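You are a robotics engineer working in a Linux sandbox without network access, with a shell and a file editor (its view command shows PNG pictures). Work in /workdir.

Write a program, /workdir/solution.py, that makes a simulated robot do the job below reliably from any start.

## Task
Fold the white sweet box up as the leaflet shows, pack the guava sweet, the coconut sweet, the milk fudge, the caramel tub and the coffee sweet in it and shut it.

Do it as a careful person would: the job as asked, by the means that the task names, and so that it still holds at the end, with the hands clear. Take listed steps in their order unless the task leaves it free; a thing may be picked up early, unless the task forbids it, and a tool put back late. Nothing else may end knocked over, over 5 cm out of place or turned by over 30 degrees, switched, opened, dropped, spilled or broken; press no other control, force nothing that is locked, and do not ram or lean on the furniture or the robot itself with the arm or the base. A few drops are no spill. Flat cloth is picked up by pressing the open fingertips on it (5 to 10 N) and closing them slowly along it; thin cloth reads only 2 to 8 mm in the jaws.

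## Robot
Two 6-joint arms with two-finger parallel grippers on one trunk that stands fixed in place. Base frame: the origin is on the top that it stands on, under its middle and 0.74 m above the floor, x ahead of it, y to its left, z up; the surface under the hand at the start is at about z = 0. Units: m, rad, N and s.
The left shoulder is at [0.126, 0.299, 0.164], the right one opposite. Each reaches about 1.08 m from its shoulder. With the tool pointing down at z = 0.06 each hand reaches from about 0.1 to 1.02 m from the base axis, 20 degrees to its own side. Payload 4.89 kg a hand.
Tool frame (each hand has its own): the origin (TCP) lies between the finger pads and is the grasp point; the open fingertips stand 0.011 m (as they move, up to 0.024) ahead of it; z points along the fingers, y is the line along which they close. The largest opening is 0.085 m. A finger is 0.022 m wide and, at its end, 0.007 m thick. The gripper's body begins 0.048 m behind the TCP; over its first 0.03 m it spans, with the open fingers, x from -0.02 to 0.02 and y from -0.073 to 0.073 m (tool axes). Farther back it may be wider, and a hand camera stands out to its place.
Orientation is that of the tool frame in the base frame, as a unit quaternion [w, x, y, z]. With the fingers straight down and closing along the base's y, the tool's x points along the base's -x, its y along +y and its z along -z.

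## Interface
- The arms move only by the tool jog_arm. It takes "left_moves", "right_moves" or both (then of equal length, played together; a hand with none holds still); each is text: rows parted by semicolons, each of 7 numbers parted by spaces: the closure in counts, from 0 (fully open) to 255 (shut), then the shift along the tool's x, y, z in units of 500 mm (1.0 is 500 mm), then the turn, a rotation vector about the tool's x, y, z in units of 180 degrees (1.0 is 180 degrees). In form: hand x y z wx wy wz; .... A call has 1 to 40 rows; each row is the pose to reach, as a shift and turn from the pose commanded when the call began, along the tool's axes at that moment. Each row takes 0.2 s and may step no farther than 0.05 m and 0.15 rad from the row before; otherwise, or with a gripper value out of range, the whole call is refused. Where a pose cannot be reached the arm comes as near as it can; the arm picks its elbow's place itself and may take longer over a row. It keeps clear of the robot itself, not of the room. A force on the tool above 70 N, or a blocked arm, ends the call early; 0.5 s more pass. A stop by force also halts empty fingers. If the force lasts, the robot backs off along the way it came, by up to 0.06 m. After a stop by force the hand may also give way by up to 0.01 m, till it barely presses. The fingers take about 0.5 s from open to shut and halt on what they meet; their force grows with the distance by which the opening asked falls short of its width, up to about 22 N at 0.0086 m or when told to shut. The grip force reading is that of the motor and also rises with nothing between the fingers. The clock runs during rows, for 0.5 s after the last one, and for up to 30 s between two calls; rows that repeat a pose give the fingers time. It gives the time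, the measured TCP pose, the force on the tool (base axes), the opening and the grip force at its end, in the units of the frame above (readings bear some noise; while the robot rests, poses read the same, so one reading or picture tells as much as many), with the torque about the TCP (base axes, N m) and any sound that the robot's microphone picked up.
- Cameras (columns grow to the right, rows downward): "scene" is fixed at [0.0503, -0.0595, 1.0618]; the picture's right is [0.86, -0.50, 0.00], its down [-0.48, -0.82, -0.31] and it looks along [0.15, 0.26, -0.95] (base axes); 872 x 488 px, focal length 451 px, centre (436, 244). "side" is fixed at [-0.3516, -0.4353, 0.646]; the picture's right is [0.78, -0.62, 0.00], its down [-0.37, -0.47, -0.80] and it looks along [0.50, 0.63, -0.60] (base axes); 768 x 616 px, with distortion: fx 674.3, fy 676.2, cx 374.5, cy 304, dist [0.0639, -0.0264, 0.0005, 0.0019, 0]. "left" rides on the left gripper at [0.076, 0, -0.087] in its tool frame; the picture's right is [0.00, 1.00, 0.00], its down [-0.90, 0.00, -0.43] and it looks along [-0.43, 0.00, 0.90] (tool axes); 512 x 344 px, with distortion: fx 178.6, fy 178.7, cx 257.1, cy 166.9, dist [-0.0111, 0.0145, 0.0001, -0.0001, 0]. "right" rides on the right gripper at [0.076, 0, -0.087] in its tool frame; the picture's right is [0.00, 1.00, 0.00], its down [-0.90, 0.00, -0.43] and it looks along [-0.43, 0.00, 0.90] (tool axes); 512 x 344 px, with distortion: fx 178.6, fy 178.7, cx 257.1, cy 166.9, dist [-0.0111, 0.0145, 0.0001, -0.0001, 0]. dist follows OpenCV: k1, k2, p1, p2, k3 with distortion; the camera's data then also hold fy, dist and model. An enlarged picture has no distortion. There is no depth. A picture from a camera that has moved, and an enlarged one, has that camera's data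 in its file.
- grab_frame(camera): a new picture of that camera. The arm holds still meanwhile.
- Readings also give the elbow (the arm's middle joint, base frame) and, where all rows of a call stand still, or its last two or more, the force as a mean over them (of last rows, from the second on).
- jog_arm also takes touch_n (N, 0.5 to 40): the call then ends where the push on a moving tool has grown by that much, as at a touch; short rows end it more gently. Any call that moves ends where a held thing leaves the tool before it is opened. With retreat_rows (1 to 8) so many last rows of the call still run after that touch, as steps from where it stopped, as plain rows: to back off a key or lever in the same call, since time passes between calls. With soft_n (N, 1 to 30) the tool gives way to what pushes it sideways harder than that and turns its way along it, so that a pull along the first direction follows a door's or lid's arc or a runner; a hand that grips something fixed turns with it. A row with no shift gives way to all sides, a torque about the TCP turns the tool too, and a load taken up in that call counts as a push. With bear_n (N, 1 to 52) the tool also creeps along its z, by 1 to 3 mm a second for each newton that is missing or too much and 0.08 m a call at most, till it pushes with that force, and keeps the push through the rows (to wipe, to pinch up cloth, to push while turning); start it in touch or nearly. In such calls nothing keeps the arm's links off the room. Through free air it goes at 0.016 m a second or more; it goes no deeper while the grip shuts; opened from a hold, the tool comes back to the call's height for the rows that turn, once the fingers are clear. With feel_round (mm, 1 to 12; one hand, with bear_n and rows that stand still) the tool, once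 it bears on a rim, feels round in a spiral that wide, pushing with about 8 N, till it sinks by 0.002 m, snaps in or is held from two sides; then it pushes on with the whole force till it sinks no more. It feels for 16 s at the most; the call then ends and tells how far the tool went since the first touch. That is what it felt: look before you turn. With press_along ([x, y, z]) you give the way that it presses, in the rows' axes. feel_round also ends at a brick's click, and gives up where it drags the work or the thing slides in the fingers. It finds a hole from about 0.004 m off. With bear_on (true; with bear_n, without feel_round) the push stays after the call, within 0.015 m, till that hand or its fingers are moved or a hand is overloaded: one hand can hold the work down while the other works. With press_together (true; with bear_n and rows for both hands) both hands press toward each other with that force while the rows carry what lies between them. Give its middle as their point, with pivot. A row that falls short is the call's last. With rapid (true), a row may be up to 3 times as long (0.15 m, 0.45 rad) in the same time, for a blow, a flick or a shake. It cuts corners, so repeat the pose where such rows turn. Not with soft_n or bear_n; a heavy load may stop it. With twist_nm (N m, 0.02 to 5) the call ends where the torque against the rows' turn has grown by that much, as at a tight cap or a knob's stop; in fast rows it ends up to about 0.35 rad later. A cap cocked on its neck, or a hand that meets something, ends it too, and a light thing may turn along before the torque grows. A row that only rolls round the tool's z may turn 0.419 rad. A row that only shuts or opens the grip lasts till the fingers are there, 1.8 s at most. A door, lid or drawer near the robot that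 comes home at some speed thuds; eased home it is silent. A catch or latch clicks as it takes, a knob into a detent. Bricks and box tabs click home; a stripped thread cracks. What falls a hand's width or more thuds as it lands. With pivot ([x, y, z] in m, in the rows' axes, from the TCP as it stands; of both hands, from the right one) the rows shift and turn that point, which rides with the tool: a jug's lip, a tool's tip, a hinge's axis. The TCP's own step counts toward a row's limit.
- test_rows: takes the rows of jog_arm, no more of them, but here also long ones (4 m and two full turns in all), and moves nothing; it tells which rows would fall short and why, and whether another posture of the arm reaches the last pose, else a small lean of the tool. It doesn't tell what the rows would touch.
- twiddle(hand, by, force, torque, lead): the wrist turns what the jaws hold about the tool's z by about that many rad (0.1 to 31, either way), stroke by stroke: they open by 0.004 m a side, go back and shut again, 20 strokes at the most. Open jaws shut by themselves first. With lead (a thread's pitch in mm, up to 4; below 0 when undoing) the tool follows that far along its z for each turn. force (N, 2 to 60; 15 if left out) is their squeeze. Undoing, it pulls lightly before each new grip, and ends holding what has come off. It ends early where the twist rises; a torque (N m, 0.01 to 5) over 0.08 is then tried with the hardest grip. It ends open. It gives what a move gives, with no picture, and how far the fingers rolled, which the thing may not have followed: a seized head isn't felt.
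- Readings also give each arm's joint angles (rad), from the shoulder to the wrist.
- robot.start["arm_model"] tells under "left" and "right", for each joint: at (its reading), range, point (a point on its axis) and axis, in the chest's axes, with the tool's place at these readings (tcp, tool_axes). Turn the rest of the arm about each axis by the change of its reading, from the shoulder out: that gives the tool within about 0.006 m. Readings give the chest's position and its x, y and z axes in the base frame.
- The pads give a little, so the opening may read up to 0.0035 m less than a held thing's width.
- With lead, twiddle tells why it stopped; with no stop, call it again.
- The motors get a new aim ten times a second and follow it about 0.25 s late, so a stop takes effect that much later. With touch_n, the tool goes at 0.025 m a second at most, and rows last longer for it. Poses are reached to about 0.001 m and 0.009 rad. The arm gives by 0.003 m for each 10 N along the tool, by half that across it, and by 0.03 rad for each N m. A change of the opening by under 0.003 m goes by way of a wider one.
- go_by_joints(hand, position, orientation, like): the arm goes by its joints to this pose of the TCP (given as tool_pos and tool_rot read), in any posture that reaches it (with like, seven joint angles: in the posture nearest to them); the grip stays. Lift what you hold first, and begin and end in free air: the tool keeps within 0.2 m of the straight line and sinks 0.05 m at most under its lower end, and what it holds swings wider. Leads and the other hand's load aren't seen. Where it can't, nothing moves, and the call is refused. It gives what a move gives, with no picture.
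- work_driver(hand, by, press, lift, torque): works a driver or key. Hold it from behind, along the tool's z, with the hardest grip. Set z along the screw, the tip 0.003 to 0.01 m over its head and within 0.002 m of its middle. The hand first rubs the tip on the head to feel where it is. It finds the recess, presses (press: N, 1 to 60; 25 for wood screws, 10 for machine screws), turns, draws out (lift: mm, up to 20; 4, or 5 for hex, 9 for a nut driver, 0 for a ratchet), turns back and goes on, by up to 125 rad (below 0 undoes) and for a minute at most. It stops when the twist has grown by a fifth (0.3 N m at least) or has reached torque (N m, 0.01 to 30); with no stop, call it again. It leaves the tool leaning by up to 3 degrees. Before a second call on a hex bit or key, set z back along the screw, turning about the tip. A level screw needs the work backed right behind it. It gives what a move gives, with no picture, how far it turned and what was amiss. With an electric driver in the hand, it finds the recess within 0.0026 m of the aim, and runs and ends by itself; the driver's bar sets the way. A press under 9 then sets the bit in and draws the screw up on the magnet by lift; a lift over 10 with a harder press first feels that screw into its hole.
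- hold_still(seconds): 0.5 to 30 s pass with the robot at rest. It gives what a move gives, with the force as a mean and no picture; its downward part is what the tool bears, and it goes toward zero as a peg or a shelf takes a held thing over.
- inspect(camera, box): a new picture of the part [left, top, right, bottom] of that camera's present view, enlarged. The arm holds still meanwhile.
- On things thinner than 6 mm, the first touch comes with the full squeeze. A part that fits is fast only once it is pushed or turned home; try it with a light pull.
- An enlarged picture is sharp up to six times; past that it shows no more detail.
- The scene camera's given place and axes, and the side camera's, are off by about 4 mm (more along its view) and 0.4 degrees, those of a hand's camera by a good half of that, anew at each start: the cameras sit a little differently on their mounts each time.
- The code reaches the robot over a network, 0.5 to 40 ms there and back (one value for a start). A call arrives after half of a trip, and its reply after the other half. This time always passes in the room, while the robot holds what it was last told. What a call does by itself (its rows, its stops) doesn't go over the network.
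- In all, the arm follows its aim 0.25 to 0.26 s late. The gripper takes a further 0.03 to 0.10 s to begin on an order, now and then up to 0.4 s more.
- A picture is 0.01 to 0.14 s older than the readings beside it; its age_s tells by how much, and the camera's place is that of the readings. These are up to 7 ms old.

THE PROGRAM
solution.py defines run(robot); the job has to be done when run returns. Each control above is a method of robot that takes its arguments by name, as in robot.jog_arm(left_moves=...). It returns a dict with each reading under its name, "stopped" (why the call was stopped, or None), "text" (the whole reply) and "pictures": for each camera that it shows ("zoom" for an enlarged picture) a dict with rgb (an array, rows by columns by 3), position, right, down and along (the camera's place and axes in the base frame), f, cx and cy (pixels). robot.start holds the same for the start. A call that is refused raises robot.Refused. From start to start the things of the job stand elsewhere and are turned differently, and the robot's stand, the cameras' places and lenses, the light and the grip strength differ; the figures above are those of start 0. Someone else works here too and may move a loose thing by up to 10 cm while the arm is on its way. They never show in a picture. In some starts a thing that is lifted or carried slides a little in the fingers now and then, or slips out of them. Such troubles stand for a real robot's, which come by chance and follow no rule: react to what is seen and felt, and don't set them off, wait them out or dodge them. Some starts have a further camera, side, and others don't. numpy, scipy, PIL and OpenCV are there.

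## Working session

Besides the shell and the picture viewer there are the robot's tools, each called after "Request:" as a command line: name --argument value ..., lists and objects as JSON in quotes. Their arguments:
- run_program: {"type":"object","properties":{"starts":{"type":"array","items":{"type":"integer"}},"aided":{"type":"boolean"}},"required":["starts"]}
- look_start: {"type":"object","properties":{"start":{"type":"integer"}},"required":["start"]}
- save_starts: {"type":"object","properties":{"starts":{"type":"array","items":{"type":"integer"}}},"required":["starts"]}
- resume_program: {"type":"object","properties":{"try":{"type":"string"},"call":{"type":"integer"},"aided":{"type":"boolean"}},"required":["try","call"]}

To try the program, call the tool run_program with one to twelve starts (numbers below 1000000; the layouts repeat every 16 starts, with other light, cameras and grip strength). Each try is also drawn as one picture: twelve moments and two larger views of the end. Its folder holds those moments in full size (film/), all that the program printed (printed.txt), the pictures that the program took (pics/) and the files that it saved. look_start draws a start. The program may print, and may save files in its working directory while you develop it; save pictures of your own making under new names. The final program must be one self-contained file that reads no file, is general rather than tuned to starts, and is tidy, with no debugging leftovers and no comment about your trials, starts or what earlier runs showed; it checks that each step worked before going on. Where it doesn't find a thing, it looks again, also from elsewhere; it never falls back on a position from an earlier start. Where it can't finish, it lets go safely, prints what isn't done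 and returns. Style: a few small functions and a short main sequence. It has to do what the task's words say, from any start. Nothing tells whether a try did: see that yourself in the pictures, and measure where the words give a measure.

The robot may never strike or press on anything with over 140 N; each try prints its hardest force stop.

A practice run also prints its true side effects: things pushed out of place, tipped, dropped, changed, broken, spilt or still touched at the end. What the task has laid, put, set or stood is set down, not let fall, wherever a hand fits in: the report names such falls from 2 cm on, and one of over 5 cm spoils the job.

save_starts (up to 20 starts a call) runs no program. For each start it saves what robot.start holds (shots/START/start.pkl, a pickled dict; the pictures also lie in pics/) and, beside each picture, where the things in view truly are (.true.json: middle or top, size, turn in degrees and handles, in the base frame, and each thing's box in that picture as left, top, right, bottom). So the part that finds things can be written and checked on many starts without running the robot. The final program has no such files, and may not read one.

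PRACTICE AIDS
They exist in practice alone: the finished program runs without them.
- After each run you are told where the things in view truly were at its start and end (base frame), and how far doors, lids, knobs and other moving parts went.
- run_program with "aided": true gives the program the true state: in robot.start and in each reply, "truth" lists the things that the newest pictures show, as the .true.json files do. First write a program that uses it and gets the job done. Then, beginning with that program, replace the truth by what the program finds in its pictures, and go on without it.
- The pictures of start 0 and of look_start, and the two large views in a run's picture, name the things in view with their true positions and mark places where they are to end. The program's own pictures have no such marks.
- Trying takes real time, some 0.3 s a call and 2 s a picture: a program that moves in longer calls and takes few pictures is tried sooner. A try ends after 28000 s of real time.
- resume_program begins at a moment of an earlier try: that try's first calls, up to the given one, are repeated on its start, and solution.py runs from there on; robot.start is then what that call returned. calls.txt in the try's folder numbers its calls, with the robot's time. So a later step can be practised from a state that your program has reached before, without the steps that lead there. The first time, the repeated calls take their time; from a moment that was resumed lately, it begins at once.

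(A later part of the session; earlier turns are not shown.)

View /workdir/pics/scenes0.png

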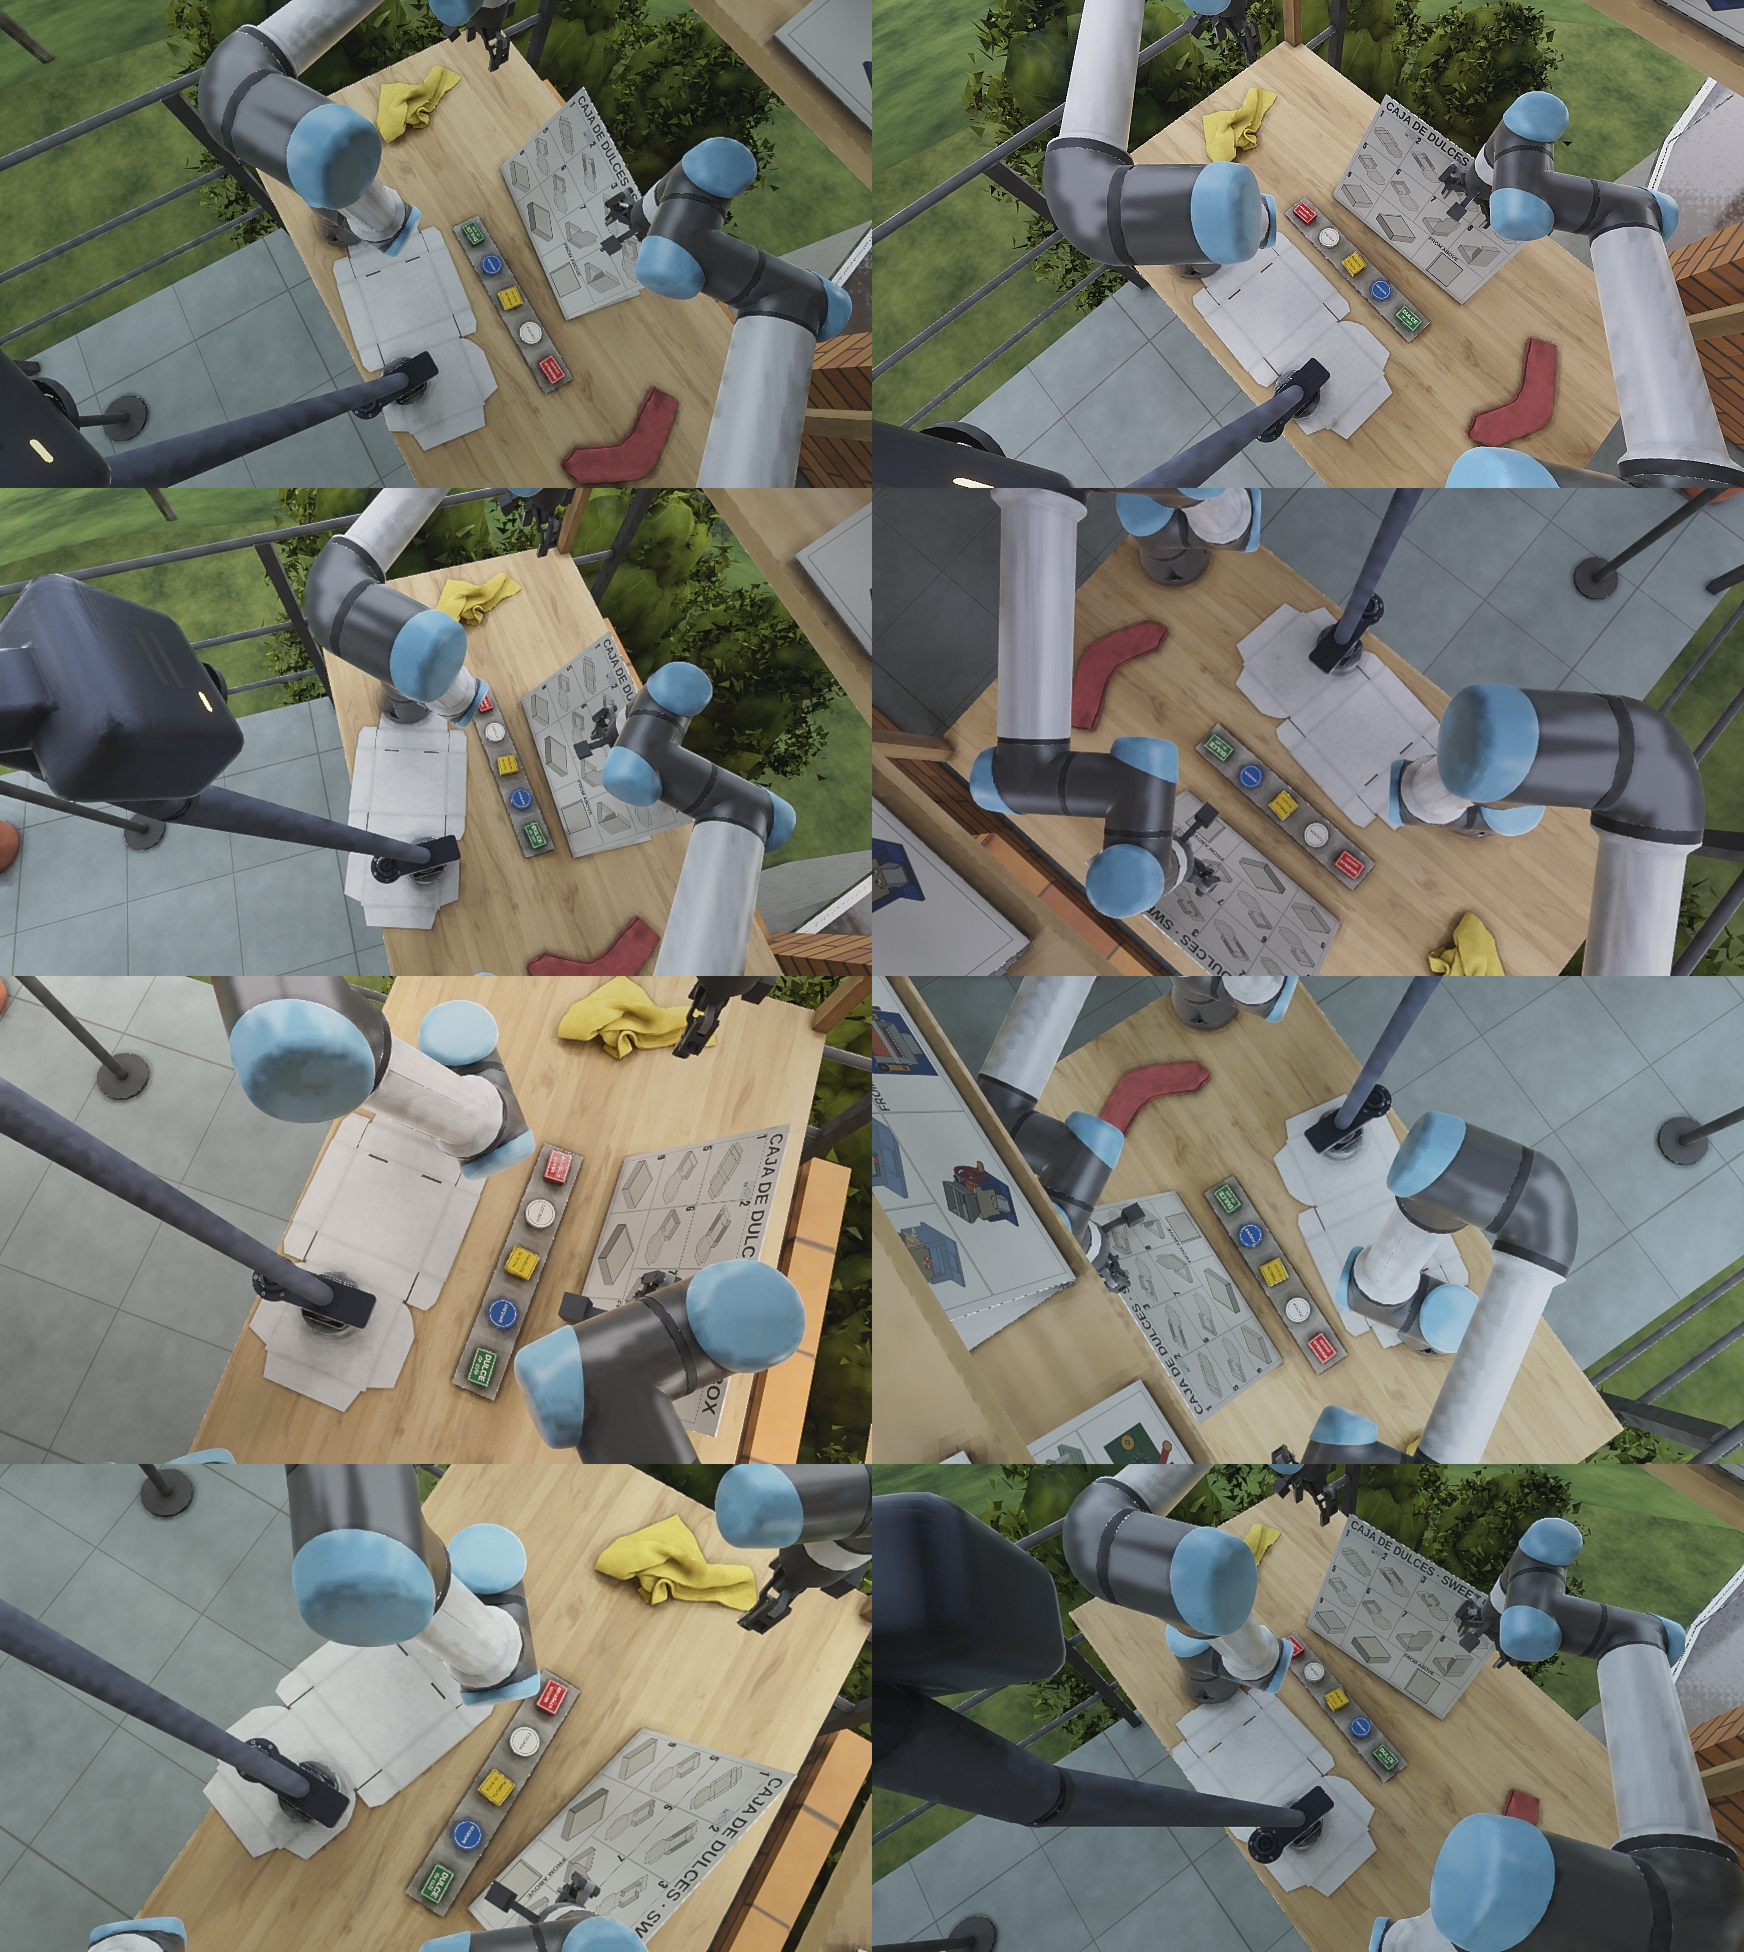

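View /workdir/pics/scenes1.png

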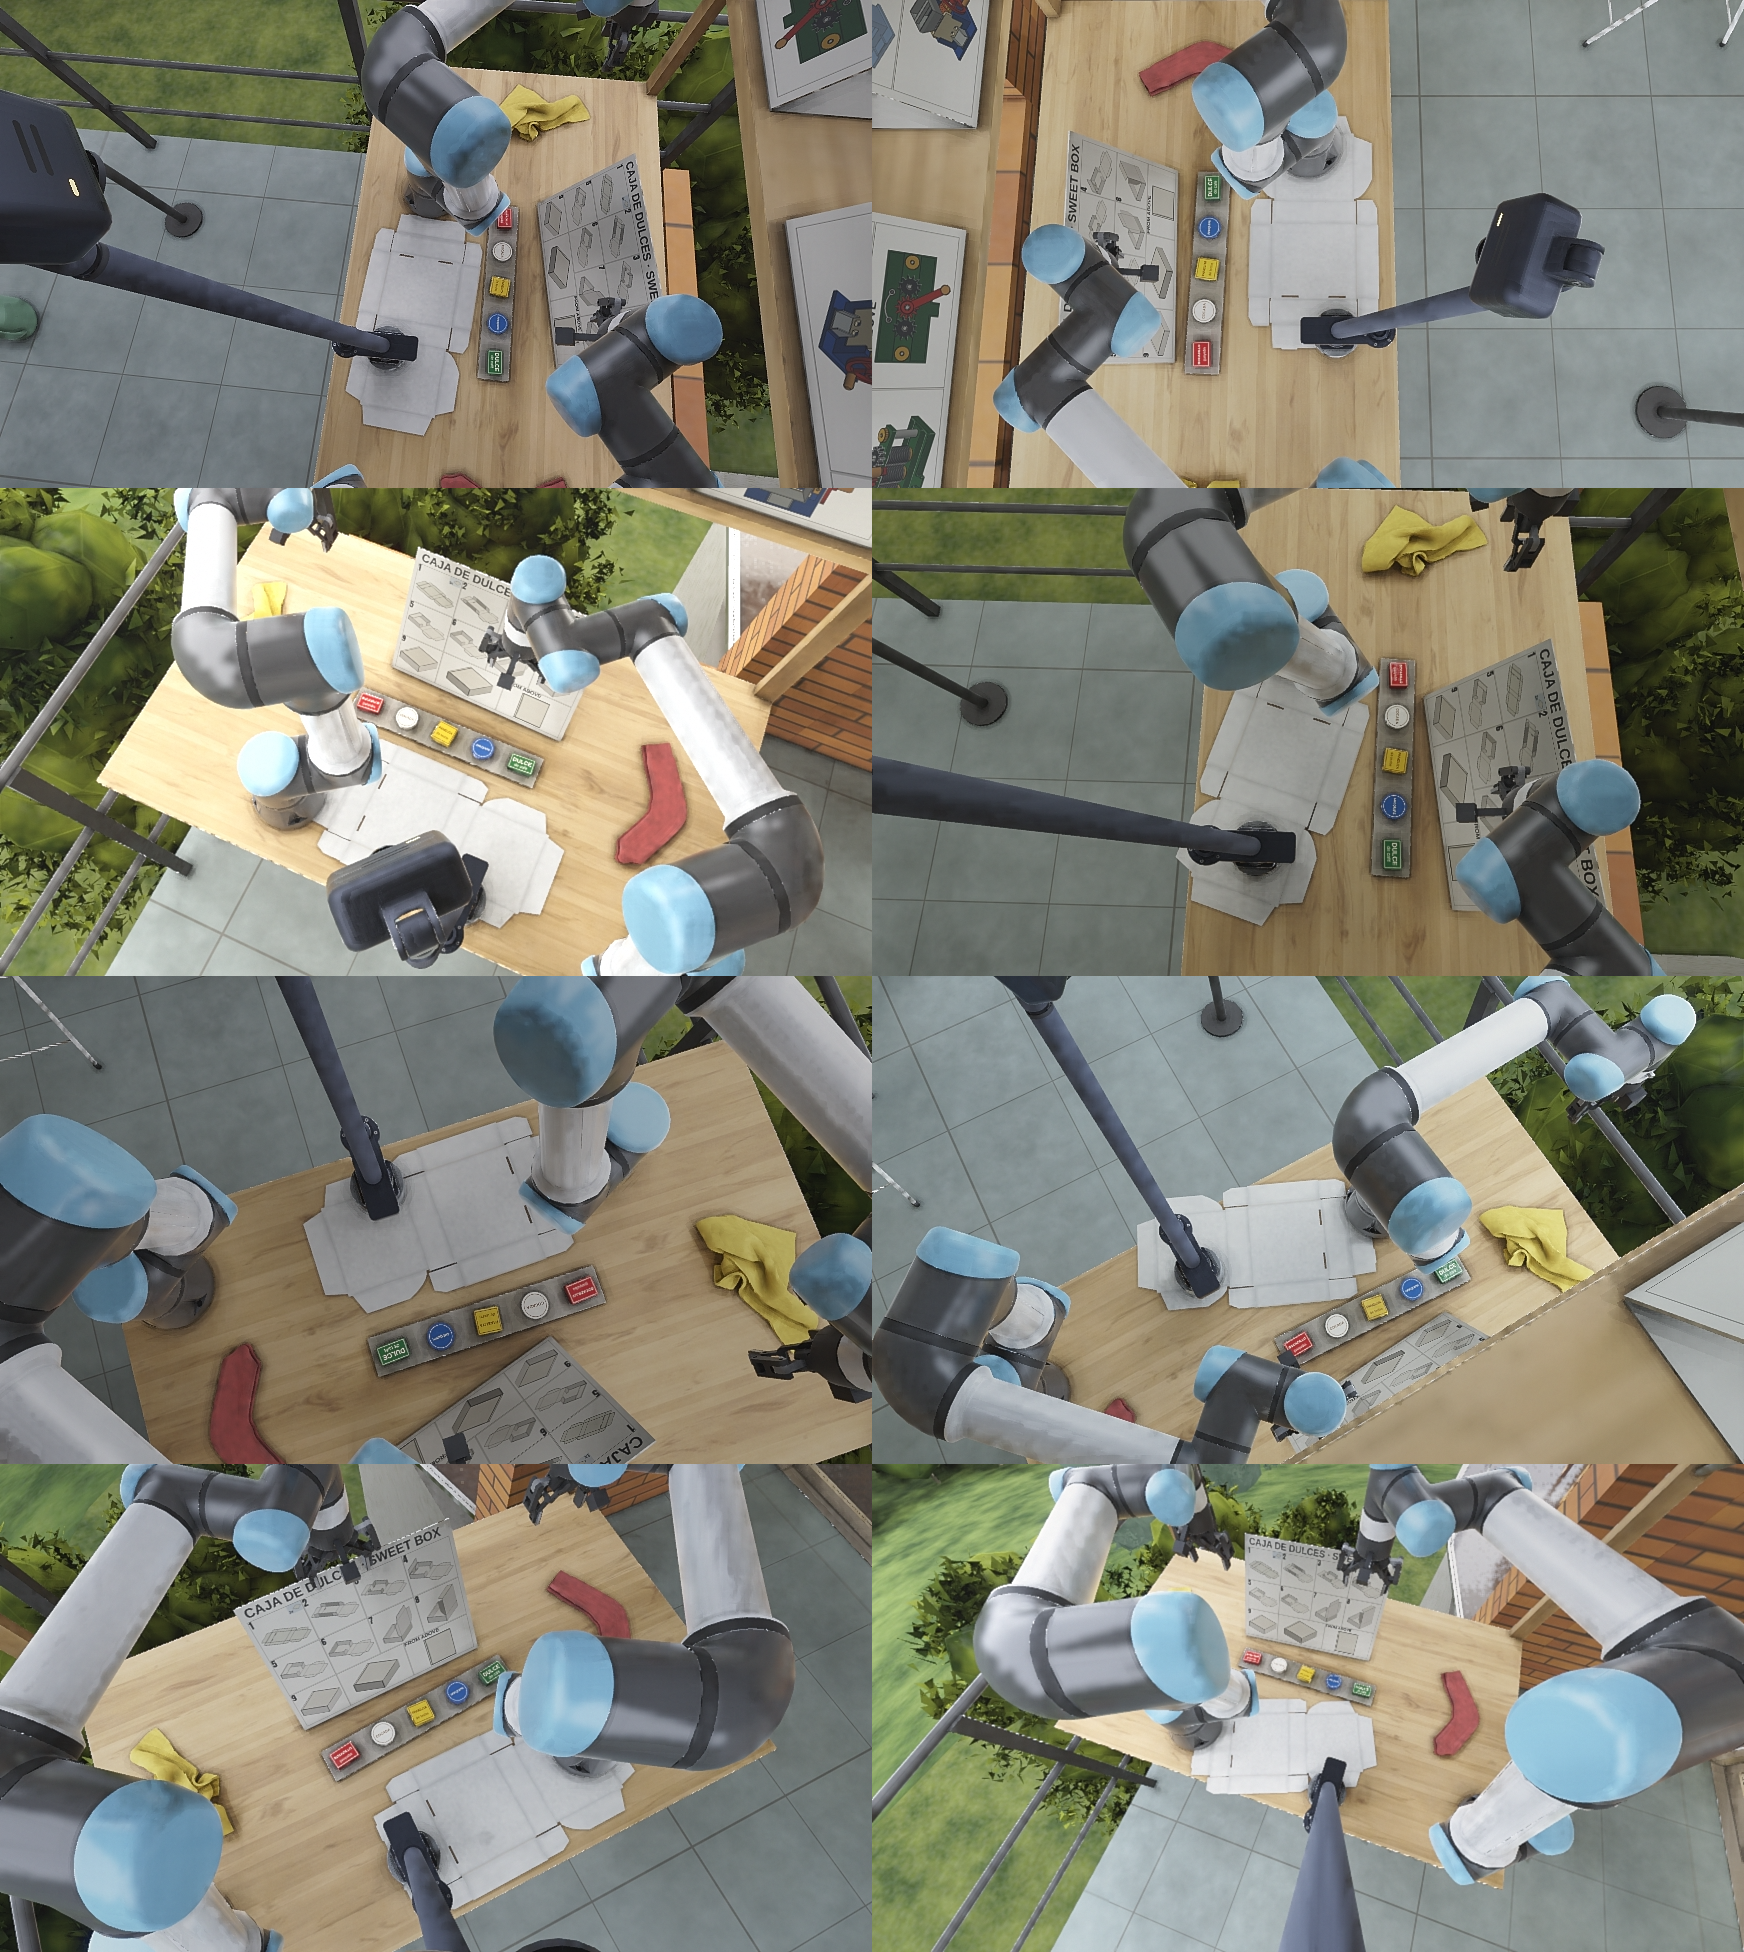

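```bash
cd /workdir; python3 -c "
import json,glob,pickle
for i in range(16):
    T={}
    for f in glob.glob(f'shots/{i}/pics/*.true.json'):
        for t in json.load(open(f))['things']: T[t['name']]=t
    s=pickle.load(open(f'shots/{i}/start.pkl','rb'))
    b=T['white sweet box']; 
    print(i,'box',b['centre'],b['size'],b['yaw'],'inside',T.get('white sweet box inside',{}).get('size'),'board',T['sweets board']['centre'],T['sweets board']['yaw'],'leaf',T['sweet box leaflet']['centre'],T['sweet box leaflet']['yaw'])
    print('    L',s['left_tool_pos'],'R',s['right_tool_pos'],s['arm_model']['left']['point'][0],s['arm_model']['right']['point'][0],s['chest position'],'scene',s['pictures']['scene']['position'],s['pictures']['scene']['f'])
    print('    ',[(n,T[n]['size']) for n in T if n in('guava sweet','coconut sweet','milk fudge','caramel tub','coffee sweet')])
    print('    ',[n.replace('white sweet box ','') for n in T if n.startswith('white sweet box ')])
"
```

```text
0 box [0.09, 0.171, 0.002] [0.183, 0.168, 0.003] 170.0 inside [0.156, 0.131] board [0.301, 0.037, 0.005] 87.0 leaf [0.523, 0.116, 0.133] -101.0
    L [0.4859, 0.4975, 0.2633] R [0.4747, -0.006, 0.2883] [0.06, 0.42, 0.0] [0.06, -0.42, 0.0] [-0.0, -0.0002, 0.1639] scene [ 0.0503 -0.0595  1.0618] 451.0
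     [('guava sweet', [0.052, 0.036, 0.018]), ('coconut sweet', [0.048, 0.048, 0.017]), ('milk fudge', [0.044, 0.044, 0.017]), ('caramel tub', [0.048, 0.048, 0.018]), ('coffee sweet', [0.054, 0.034, 0.017])]
     ['inside', 'left back ear', 'left side', 'left lid wing', 'left front ear']
1 box [0.097, 0.189, 0.002] [0.183, 0.168, 0.003] 177.0 inside [0.156, 0.131] board [0.307, 0.118, 0.005] -93.0 leaf [0.509, 0.083, 0.133] -88.0
    L [0.3801, 0.568, 0.325] R [0.4746, 0.0074, 0.2488] [0.06, 0.42, 0.0] [0.06, -0.42, 0.0] [0.0, -0.0001, 0.164] scene [-0.0057 -0.0393  1.0181] 429.7
     [('guava sweet', [0.052, 0.036, 0.018]), ('coconut sweet', [0.048, 0.048, 0.017]), ('milk fudge', [0.044, 0.044, 0.017]), ('caramel tub', [0.048, 0.048, 0.018]), ('coffee sweet', [0.054, 0.034, 0.017])]
     ['inside', 'left back ear', 'left lid wing', 'left side']
2 box [0.011, 0.196, 0.002] [0.183, 0.168, 0.003] 162.0 inside [0.156, 0.131] board [0.254, 0.166, 0.005] -88.0 leaf [0.437, 0.12, 0.133] -93.0
    L [0.399, 0.5525, 0.34] R [0.3831, 0.0648, 0.2563] [0.06, 0.42, 0.0] [0.06, -0.42, 0.0] [-0.0001, 0.0001, 0.164] scene [-0.0075 -0.1163  1.066 ] 444.5
     [('guava sweet', [0.052, 0.036, 0.018]), ('coconut sweet', [0.048, 0.048, 0.017]), ('milk fudge', [0.044, 0.044, 0.017]), ('caramel tub', [0.048, 0.048, 0.018]), ('coffee sweet', [0.054, 0.034, 0.017])]
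     ['inside', 'left side', 'left back ear', 'left front ear', 'left lid wing']
3 box [0.107, 0.16, 0.002] [0.183, 0.168, 0.003] 172.0 inside [0.156, 0.131] board [0.327, 0.123, 0.005] -91.0 leaf [0.529, 0.156, 0.133] -90.0
    L [0.4916, 0.5629, 0.2686] R [0.4715, 0.0556, 0.2595] [0.06, 0.42, 0.0] [0.06, -0.42, 0.0] [-0.0001, -0.0001, 0.164] scene [0.2744 0.1427 1.1162] 522.9
     [('guava sweet', [0.052, 0.036, 0.018]), ('coconut sweet', [0.048, 0.048, 0.017]), ('milk fudge', [0.044, 0.044, 0.017]), ('caramel tub', [0.048, 0.048, 0.018]), ('coffee sweet', [0.054, 0.034, 0.017])]
     ['inside', 'left side', 'left back ear', 'left front ear', 'left lid wing']
4 box [0.02, 0.185, 0.002] [0.183, 0.168, 0.003] 177.0 inside [0.156, 0.131] board [0.265, 0.167, 0.005] -93.0 leaf [0.472, 0.198, 0.133] -91.0
    L [0.3611, 0.4852, 0.2994] R [0.3862, 0.0442, 0.3176] [0.06, 0.42, 0.0] [0.06, -0.42, 0.0] [-0.0, 0.0, 0.1639] scene [ 0.2085 -0.0769  1.0247] 623.7
     [('guava sweet', [0.052, 0.036, 0.018]), ('coconut sweet', [0.048, 0.048, 0.017]), ('milk fudge', [0.044, 0.044, 0.017]), ('caramel tub', [0.048, 0.048, 0.018]), ('coffee sweet', [0.054, 0.034, 0.017])]
     ['inside', 'left back ear', 'left front ear', 'left lid wing', 'left side']
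5 box [0.061, 0.247, 0.002] [0.183, 0.168, 0.003] 170.0 inside [0.156, 0.131] board [0.275, 0.164, 0.005] -92.0 leaf [0.452, 0.111, 0.133] -91.0
    L [0.419, 0.4892, 0.2738] R [0.4746, 0.0086, 0.3216] [0.06, 0.42, 0.0] [0.06, -0.42, 0.0] [-0.0, 0.0001, 0.1641] scene [0.2583 0.2697 1.3775] 670.4
     [('guava sweet', [0.052, 0.036, 0.018]), ('coconut sweet', [0.048, 0.048, 0.017]), ('milk fudge', [0.044, 0.044, 0.017]), ('caramel tub', [0.048, 0.048, 0.018]), ('coffee sweet', [0.054, 0.034, 0.017])]
     ['inside', 'left front ear', 'inner wall', 'left side']
6 box [0.011, 0.201, 0.002] [0.183, 0.168, 0.003] 162.0 inside [0.156, 0.131] board [0.252, 0.169, 0.005] -90.0 leaf [0.455, 0.163, 0.133] -103.0
    L [0.403, 0.5274, 0.3073] R [0.3876, 0.0275, 0.2338] [0.06, 0.42, 0.0] [0.06, -0.42, 0.0] [-0.0001, -0.0, 0.164] scene [0.2127 0.0312 1.0815] 643.4
     [('guava sweet', [0.052, 0.036, 0.018]), ('coconut sweet', [0.048, 0.048, 0.017]), ('milk fudge', [0.044, 0.044, 0.017]), ('caramel tub', [0.048, 0.048, 0.018]), ('coffee sweet', [0.054, 0.034, 0.017])]
     ['inside', 'left side', 'left back ear', 'left front ear', 'left lid wing']
7 box [0.014, 0.187, 0.002] [0.183, 0.168, 0.003] -178.0 inside [0.156, 0.131] board [0.254, 0.172, 0.005] -93.0 leaf [0.471, 0.202, 0.133] -79.0
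    L [0.4392, 0.4974, 0.2458] R [0.4744, 0.0139, 0.2344] [0.06, 0.42, 0.0] [0.06, -0.42, 0.0] [-0.0, -0.0001, 0.1639] scene [-0.083  -0.1305  1.0059] 450.8
     [('guava sweet', [0.052, 0.036, 0.018]), ('coconut sweet', [0.048, 0.048, 0.017]), ('milk fudge', [0.044, 0.044, 0.017]), ('caramel tub', [0.048, 0.048, 0.018]), ('coffee sweet', [0.054, 0.034, 0.017])]
     ['inside', 'left back ear', 'left lid wing', 'left front ear']
8 box [0.059, 0.153, 0.002] [0.183, 0.168, 0.003] 176.0 inside [0.156, 0.131] board [0.254, 0.173, 0.005] -90.0 leaf [0.465, 0.215, 0.133] -82.0
    L [0.4185, 0.646, 0.3122] R [0.3884, 0.0185, 0.3328] [0.06, 0.42, 0.0] [0.06, -0.42, 0.0] [0.0002, 0.0002, 0.164] scene [ 0.1331 -0.0671  1.1108] 451.0
     [('guava sweet', [0.052, 0.036, 0.018]), ('coconut sweet', [0.048, 0.048, 0.017]), ('milk fudge', [0.044, 0.044, 0.017]), ('caramel tub', [0.048, 0.048, 0.018]), ('coffee sweet', [0.054, 0.034, 0.017])]
     ['inside', 'left back ear', 'left side', 'left lid wing']
9 box [0.047, -0.157, 0.002] [0.183, 0.168, 0.003] 180.0 inside [0.156, 0.131] board [0.275, -0.136, 0.005] -92.0 leaf [0.44, -0.148, 0.133] -89.0
    L [0.3827, -0.0664, 0.3186] R [0.4397, -0.6768, 0.3327] [0.06, 0.42, 0.0] [0.06, -0.42, 0.0] [-0.0001, -0.0001, 0.164] scene [0.0575 0.0846 1.4327] 670.4
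     [('guava sweet', [0.052, 0.036, 0.018]), ('coconut sweet', [0.048, 0.048, 0.017]), ('milk fudge', [0.044, 0.044, 0.017]), ('caramel tub', [0.048, 0.048, 0.018]), ('coffee sweet', [0.054, 0.034, 0.017])]
     ['inside', 'left front ear', 'left side', 'left back ear']
10 box [0.114, 0.175, 0.002] [0.183, 0.168, 0.003] 179.0 inside [0.156, 0.131] board [0.315, 0.17, 0.005] -90.0 leaf [0.511, 0.136, 0.133] -93.0
    L [0.522, 0.5746, 0.2353] R [0.3836, 0.0598, 0.2881] [0.06, 0.42, 0.0] [0.06, -0.42, 0.0] [-0.0, 0.0, 0.1641] scene [-0.1937 -0.0292  1.3896] 670.4
     [('guava sweet', [0.052, 0.036, 0.018]), ('coconut sweet', [0.048, 0.048, 0.017]), ('milk fudge', [0.044, 0.044, 0.017]), ('caramel tub', [0.048, 0.048, 0.018]), ('coffee sweet', [0.054, 0.034, 0.017])]
     ['inside', 'left back ear', 'left side', 'left lid wing', 'left front ear', 'back wall', 'lid']
11 box [0.046, 0.199, 0.002] [0.183, 0.168, 0.003] 163.0 inside [0.156, 0.131] board [0.263, 0.176, 0.005] -93.0 leaf [0.442, 0.116, 0.133] -84.0
    L [0.4097, 0.4873, 0.2935] R [0.3866, 0.0407, 0.2361] [0.06, 0.42, 0.0] [0.06, -0.42, 0.0] [-0.0, -0.0, 0.164] scene [ 0.0936 -0.0407  1.055 ] 535.3
     [('guava sweet', [0.052, 0.036, 0.018]), ('coconut sweet', [0.048, 0.048, 0.017]), ('milk fudge', [0.044, 0.044, 0.017]), ('caramel tub', [0.048, 0.048, 0.018]), ('coffee sweet', [0.054, 0.034, 0.017])]
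     ['inside', 'left side', 'left back ear', 'left front ear', 'left lid wing']
12 box [0.085, 0.176, 0.002] [0.183, 0.168, 0.003] -179.0 inside [0.156, 0.131] board [0.298, 0.117, 0.005] -90.0 leaf [0.513, 0.045, 0.133] -73.0
    L [0.4493, 0.4843, 0.2537] R [0.4745, 0.0095, 0.321] [0.06, 0.42, 0.0] [0.06, -0.42, 0.0] [0.0001, 0.0, 0.1639] scene [0.2404 0.0373 1.0533] 558.6
     [('guava sweet', [0.052, 0.036, 0.018]), ('coconut sweet', [0.048, 0.048, 0.017]), ('milk fudge', [0.044, 0.044, 0.017]), ('caramel tub', [0.048, 0.048, 0.018]), ('coffee sweet', [0.054, 0.034, 0.017])]
     ['inside', 'left front ear', 'left back ear', 'left lid wing']
13 box [0.032, 0.201, 0.002] [0.183, 0.168, 0.003] 156.0 inside [0.156, 0.131] board [0.255, 0.288, 0.005] 86.0 leaf [0.444, 0.213, 0.133] -87.0
    L [0.1626, 0.8028, 0.2871] R [0.3833, 0.063, 0.2936] [0.06, 0.42, 0.0] [0.06, -0.42, 0.0] [0.0001, 0.0001, 0.164] scene [0.4065 0.0342 1.4311] 670.4
     [('guava sweet', [0.052, 0.036, 0.018]), ('coconut sweet', [0.048, 0.048, 0.017]), ('milk fudge', [0.044, 0.044, 0.017]), ('caramel tub', [0.048, 0.048, 0.018]), ('coffee sweet', [0.054, 0.034, 0.017])]
     ['inside', 'left side', 'left front ear', 'left back ear']
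14 box [0.026, -0.148, 0.002] [0.183, 0.168, 0.003] -179.0 inside [0.156, 0.131] board [0.26, -0.136, 0.005] -85.0 leaf [0.44, -0.107, 0.133] -88.0
    L [0.4663, -0.0892, 0.2804] R [0.4251, -0.4973, 0.2777] [0.06, 0.42, 0.0] [0.06, -0.42, 0.0] [-0.0001, -0.0, 0.164] scene [-0.0687 -0.0118  1.0095] 493.0
     [('guava sweet', [0.052, 0.036, 0.018]), ('coconut sweet', [0.048, 0.048, 0.017]), ('milk fudge', [0.044, 0.044, 0.017]), ('caramel tub', [0.048, 0.048, 0.018]), ('coffee sweet', [0.054, 0.034, 0.017])]
     ['inside', 'left lid wing', 'left side', 'left front ear']
15 box [0.07, 0.223, 0.002] [0.183, 0.168, 0.003] -160.0 inside [0.156, 0.131] board [0.322, 0.168, 0.005] -90.0 leaf [0.517, 0.21, 0.133] -85.0
    L [0.4316, 0.4701, 0.2621] R [0.4703, 0.0644, 0.275] [0.06, 0.42, 0.0] [0.06, -0.42, 0.0] [-0.0001, -0.0001, 0.1639] scene [-0.1055  0.0187  0.838 ] 298.1
     [('guava sweet', [0.052, 0.036, 0.018]), ('coconut sweet', [0.048, 0.048, 0.017]), ('milk fudge', [0.044, 0.044, 0.017]), ('caramel tub', [0.048, 0.048, 0.018]), ('coffee sweet', [0.054, 0.034, 0.017])]
     ['inside', 'left lid wing', 'left back ear', 'left front ear', 'left side', 'lid flap', 'lid']
```

```bash
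cd /workdir; cat > solution.py <<'EOF'
import numpy as np
from PIL import Image
def run(robot):
    print([m for m in dir(robot) if not m.startswith('_')])
    print(robot.start.get('truth'))
    for cam,box in (('scene',[230,130,490,330]),('side',[300,50,700,400])):
        r=robot.inspect(camera=cam,box=box)
        print(r['text'])
        print({k:(v if k!='rgb' else v.shape) for k,v in r['pictures']['zoom'].items()})
    r=robot.grab_frame(camera='side')
EOF
```

```text
(no output)
```

Request:
run_program --starts '[14]' --aided true

```text
start 14: the program ran to its end; ended at 0 s after 3 calls; force stops 0; side effects: none; picture: runs/002_start14/film.png
truly, at the start (base frame, m): white sweet box middle [0.026, -0.148, 0.002], turned -179.0 degrees; guava sweet middle [0.244, 0.044, 0.018], turned -81.0 degrees; white sweet box inside top [0.026, -0.15, 0.003], turned -179.0 degrees; coconut sweet middle [0.252, -0.046, 0.018], turned -85.0 degrees; milk fudge middle [0.26, -0.136, 0.018], turned -91.0 degrees; caramel tub middle [0.268, -0.225, 0.018], turned -85.0 degrees; coffee sweet middle [0.277, -0.315, 0.018], turned -82.0 degrees; sweet box leaflet middle [0.44, -0.107, 0.133], turned -88.0 degrees; red sock middle [0.295, -0.603, 0.008], its own corners (two of the hem, then the upper outer ends) [[0.153, -0.571, 0.012], [0.289, -0.669, 0.008], [0.446, -0.591, 0.011], [0.418, -0.542, 0.016]], the middle of its top edge [0.266, -0.599, 0.006], 100% lying open; red sock middle [0.295, -0.599, 0.002], its own corners (two of the hem, then the upper outer ends) [[0.152, -0.567, 0.004], [0.289, -0.666, 0.002], [0.447, -0.588, 0.003], [0.417, -0.536, 0.006]], the middle of its top edge [0.266, -0.595, 0.001], 100% lying open; sweets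 board middle [0.26, -0.136, 0.005], turned -85.0 degrees; white sweet box left lid wing middle [0.135, -0.362, 0.002], turned to 0.0 degrees (shut 90.0, open 0.0); white sweet box left side middle [0.142, -0.146, 0.002], turned to 0.0 degrees (shut 90.0, open 0.0); white sweet box left front ear middle [0.14, -0.036, 0.002], turned to -0.0 degrees (shut 90.0, open 0.0)
truly, at the end (base frame, m): white sweet box middle [0.026, -0.148, 0.002], turned -179.0 degrees; guava sweet middle [0.244, 0.044, 0.018], turned -81.0 degrees; white sweet box inside top [0.026, -0.15, 0.003], turned -179.0 degrees; coconut sweet middle [0.252, -0.046, 0.018], turned -85.0 degrees; milk fudge middle [0.26, -0.136, 0.018], turned -91.0 degrees; caramel tub middle [0.268, -0.225, 0.018], turned -85.0 degrees; coffee sweet middle [0.277, -0.315, 0.018], turned -82.0 degrees; sweet box leaflet middle [0.44, -0.107, 0.133], turned -88.0 degrees; red sock middle [0.295, -0.603, 0.008], its own corners (two of the hem, then the upper outer ends) [[0.153, -0.571, 0.012], [0.289, -0.669, 0.008], [0.446, -0.591, 0.011], [0.418, -0.542, 0.016]], the middle of its top edge [0.266, -0.599, 0.006], 100% lying open; red sock middle [0.295, -0.599, 0.002], its own corners (two of the hem, then the upper outer ends) [[0.152, -0.567, 0.004], [0.289, -0.666, 0.002], [0.447, -0.588, 0.003], [0.417, -0.536, 0.006]], the middle of its top edge [0.266, -0.595, 0.001], 100% lying open; sweets board middle [0.26, -0.136, 0.005], turned -85.0 degrees; white sweet box left lid wing middle [0.135, -0.362, 0.002], turned to 0.0 degrees (shut 90.0, open 0.0); white sweet box left side middle [0.142, -0.146, 0.002], turned to 0.0 degrees (shut 90.0, open 0.0); white sweet box left front ear middle [0.14, -0.036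, 0.002], turned to -0.0 degrees (shut 90.0, open 0.0)
truly, parts that move: white sweet box left lid wing turns from 90 (shut) to 0 (open) degrees: 0 at the start, 0 to 0 on the way, 0 at the end; white sweet box left side turns from 90 (shut) to 0 (open) degrees: 0 at the start, 0 to 0 on the way, 0 at the end; white sweet box left front ear turns from 90 (shut) to 0 (open) degrees: -0 at the start, -0 to -0 on the way, -0 at the end
centre': [0.268, -0.225, 0.018], 'size': [0.048, 0.048, 0.018], 'yaw': -85.0, 'tilt': 0, 'foot_top_z': [0.009, 0.027]}, {'name': 'coffee sweet', 'centre': [0.277, -0.315, 0.018], 'size': [0.054, 0.034, 0.017], 'yaw': -82.0, 'tilt': 0, 'foot_top_z': [0.009, 0.026]}, {'name': 'sweet box leaflet', 'centre': [0.44, -0.107, 0.133], 'size': [0.42, 0.193, 0.265], 'yaw': -88.0, 'tilt': 0, 'foot_top_z': [0.0, 0.265]}, {'name': 'red sock', 'centre': [0.295, -0.603, 0.008], 'corners': [[0.446, -0.591, 0.011], [0.418, -0.542, 0.016], [0.154, -0.567, 0.012], [0.167, -0.612, 0.012]], 'top_z': 0.021, 'own_corners': [[0.153, -0.571, 0.012], [0.289, -0.669, 0.008], [0.446, -0.591, 0.011], [0.418, -0.542, 0.016]], 'lies_open': 1.0, 'neck': [0.266, -0.599, 0.006]}, {'name': 'red sock', 'centre': [0.295, -0.599, 0.002], 'corners': [[0.447, -0.588, 0.003], [0.417, -0.536, 0.006], [0.154, -0.563, 0.004], [0.166, -0.609, 0.004]], 'top_z': 0.009, 'own_corners': [[0.152, -0.567, 0.004], [0.289, -0.666, 0.002], [0.447, -0.588, 0.003], [0.417, -0.536, 0.006]], 'lies_open': 1.0, 'neck': [0.266, -0.595, 0.001]}, {'name': 'sweets board', 'centre': [0.26, -0.136, 0.005], 'size': [0.44, 0.072, 0.009], 'yaw': -85.0, 'tilt': 0, 'foot_top_z': [0.0, 0.009]}, {'name': 'white sweet box left lid wing', 'centre': [0.135, -0.362, 0.002], 'handles': [[0.149, -0.373, 0.002]], 'moves':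 'turns', 'axis': [0.02, -1.0, 0.0], 'pivot': [0.116, -0.359, 0.002], 'now': 0.0, 'shut_open': [90.0, 0.0]}, {'name': 'white sweet box left side', 'centre': [0.142, -0.146, 0.002], 'moves': 'turns', 'axis': [0.02, -1.0, 0.0], 'pivot': [0.117, -0.147, 0.002], 'now': 0.0, 'shut_open': [90.0, 0.0]}, {'name': 'white sweet box left front ear', 'centre': [0.14, -0.036, 0.002], 'handles': [[0.13, -0.014, 0.002]], 'moves': 'turns', 'axis': [1.0, 0.02, 0.0], 'pivot': [0.141, -0.065, 0.002], 'now': -0.0, 'shut_open': [90.0, 0.0]}]
2.44 times; it has an f, cx and cy of its own
{'position': array([-0.0687, -0.0118,  1.0095]), 'right': array([-0.4341, -0.9009,  0.    ]), 'down': array([-0.8453,  0.4074, -0.3457]), 'along': array([ 0.3114, -0.1501, -0.9384]), 'f': 1203.0, 'cx': 621.4, 'cy': 278.2, 'age_s': 0.119, 'rgb': (488, 872, 3)}
1.77 times; it has an f, cx and cy of its own
{'position': array([ 1.3141, -0.6083,  1.2103]), 'right': array([0.3296, 0.9441, 0.    ]), 'down': array([ 0.6515, -0.2274, -0.7237]), 'along': array([-0.6833,  0.2385, -0.6901]), 'f': 1451.5, 'cx': 165.3, 'cy': 445.3, 'age_s': 0.109, 'rgb': (614, 768, 3)}
```

```bash
cd /workdir; ls -R runs/002_start14 | head -40; cut -c1-400 runs/002_start14/printed.txt; cat runs/002_start14/calls.txt
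```

```text
runs/002_start14:
calls.txt
film
film.png
pics
printed.txt
solution.py

runs/002_start14/film:
00_0s.png
01_0s.png
02_0s.png
03_0s.png
04_0s.png
05_0s.png
06_0s.png
07_0s.png
08_0s.png
09_0s.png
10_0s.png
11_0s.png

runs/002_start14/pics:
000_left.json
000_left.png
000_right.json
000_right.png
000_scene.json
000_scene.png
000_side.json
000_side.png
001_zoom.json
001_zoom.png
002_zoom.json
002_zoom.png
003_side.json
003_side.png
['Refused', 'start']
[{'name': 'white sweet box', 'centre': [0.026, -0.148, 0.002], 'size': [0.183, 0.168, 0.003], 'yaw': -179.0, 'tilt': 0, 'foot_top_z': [0.0, 0.003]}, {'name': 'guava sweet', 'centre': [0.244, 0.044, 0.018], 'size': [0.052, 0.036, 0.018], 'yaw': -81.0, 'tilt': 0, 'foot_top_z': [0.009, 0.027]}, {'name': 'white sweet box inside', 'top': [0.026, -0.15, 0.003], 'size': [0.156, 0.131], 'yaw': -179.0}, {'
2.44 times; it has an f, cx and cy of its own
{'position': array([-0.0687, -0.0118,  1.0095]), 'right': array([-0.4341, -0.9009,  0.    ]), 'down': array([-0.8453,  0.4074, -0.3457]), 'along': array([ 0.3114, -0.1501, -0.9384]), 'f': 1203.0, 'cx': 621.4, 'cy': 278.2, 'age_s': 0.119, 'rgb': (488, 872, 3)}
1.77 times; it has an f, cx and cy of its own
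{'position': array([ 1.3141, -0.6083,  1.2103]), 'right': array([0.3296, 0.9441, 0.    ]), 'down': array([ 0.6515, -0.2274, -0.7237]), 'along': array([-0.6833,  0.2385, -0.6901]), 'f': 1451.5, 'cx': 165.3, 'cy': 445.3, 'age_s': 0.109, 'rgb': (614, 768, 3)}
1 0.1 s inspect
2 0.1 s inspect
3 0.1 s grab_frame
```

View /workdir/runs/002_start14/film.png

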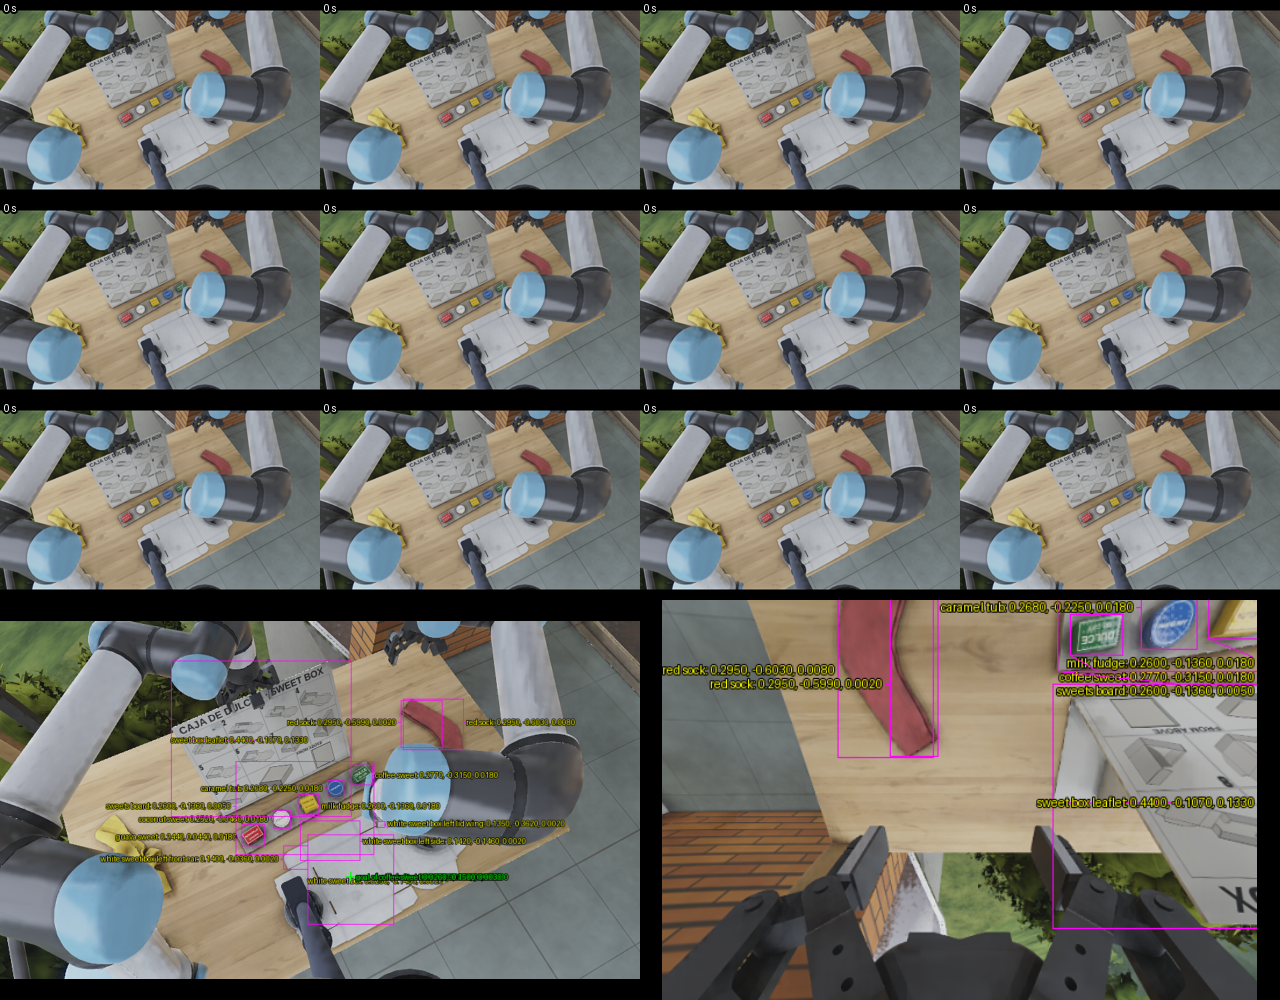

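View /workdir/runs/002_start14/pics/001_zoom.png

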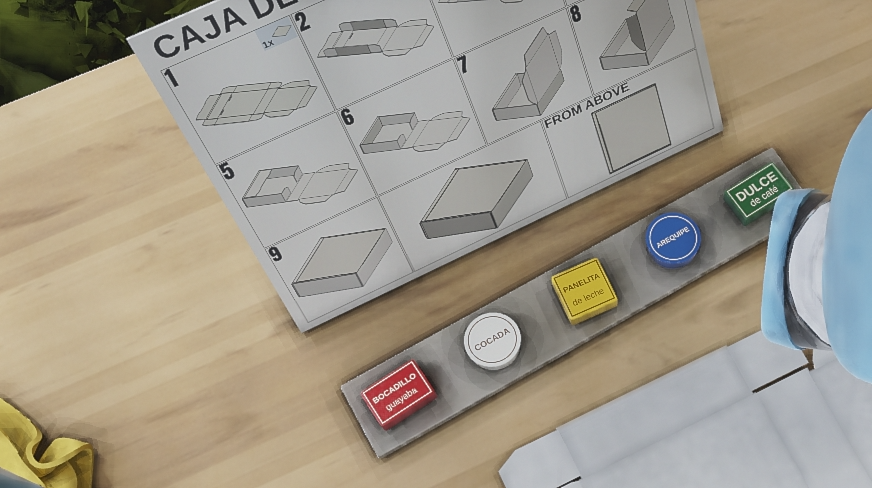

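View /workdir/runs/002_start14/pics/003_side.png

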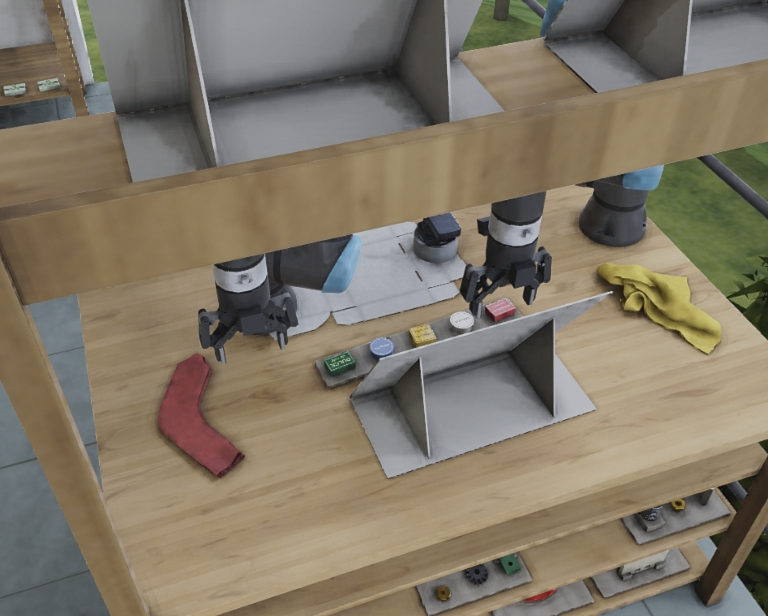

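```bash
cd /workdir; cat > solution.py <<'EOF'
import numpy as np
from PIL import Image
def run(robot):
    rows=";".join(f"0 {0.02*i} {0.07*i} 0 0 0 0" for i in range(1,11))
    r=robot.jog_arm(left_moves=rows)
    print(r['text']); print(r.keys(), r['pictures'].keys())
    for box in ([235,110,375,200],[330,70,470,170],[260,160,400,260],[350,125,490,225]):
        r=robot.inspect(camera='scene',box=box)
        print(r['text'])
EOF
```

```text
(no output)
```

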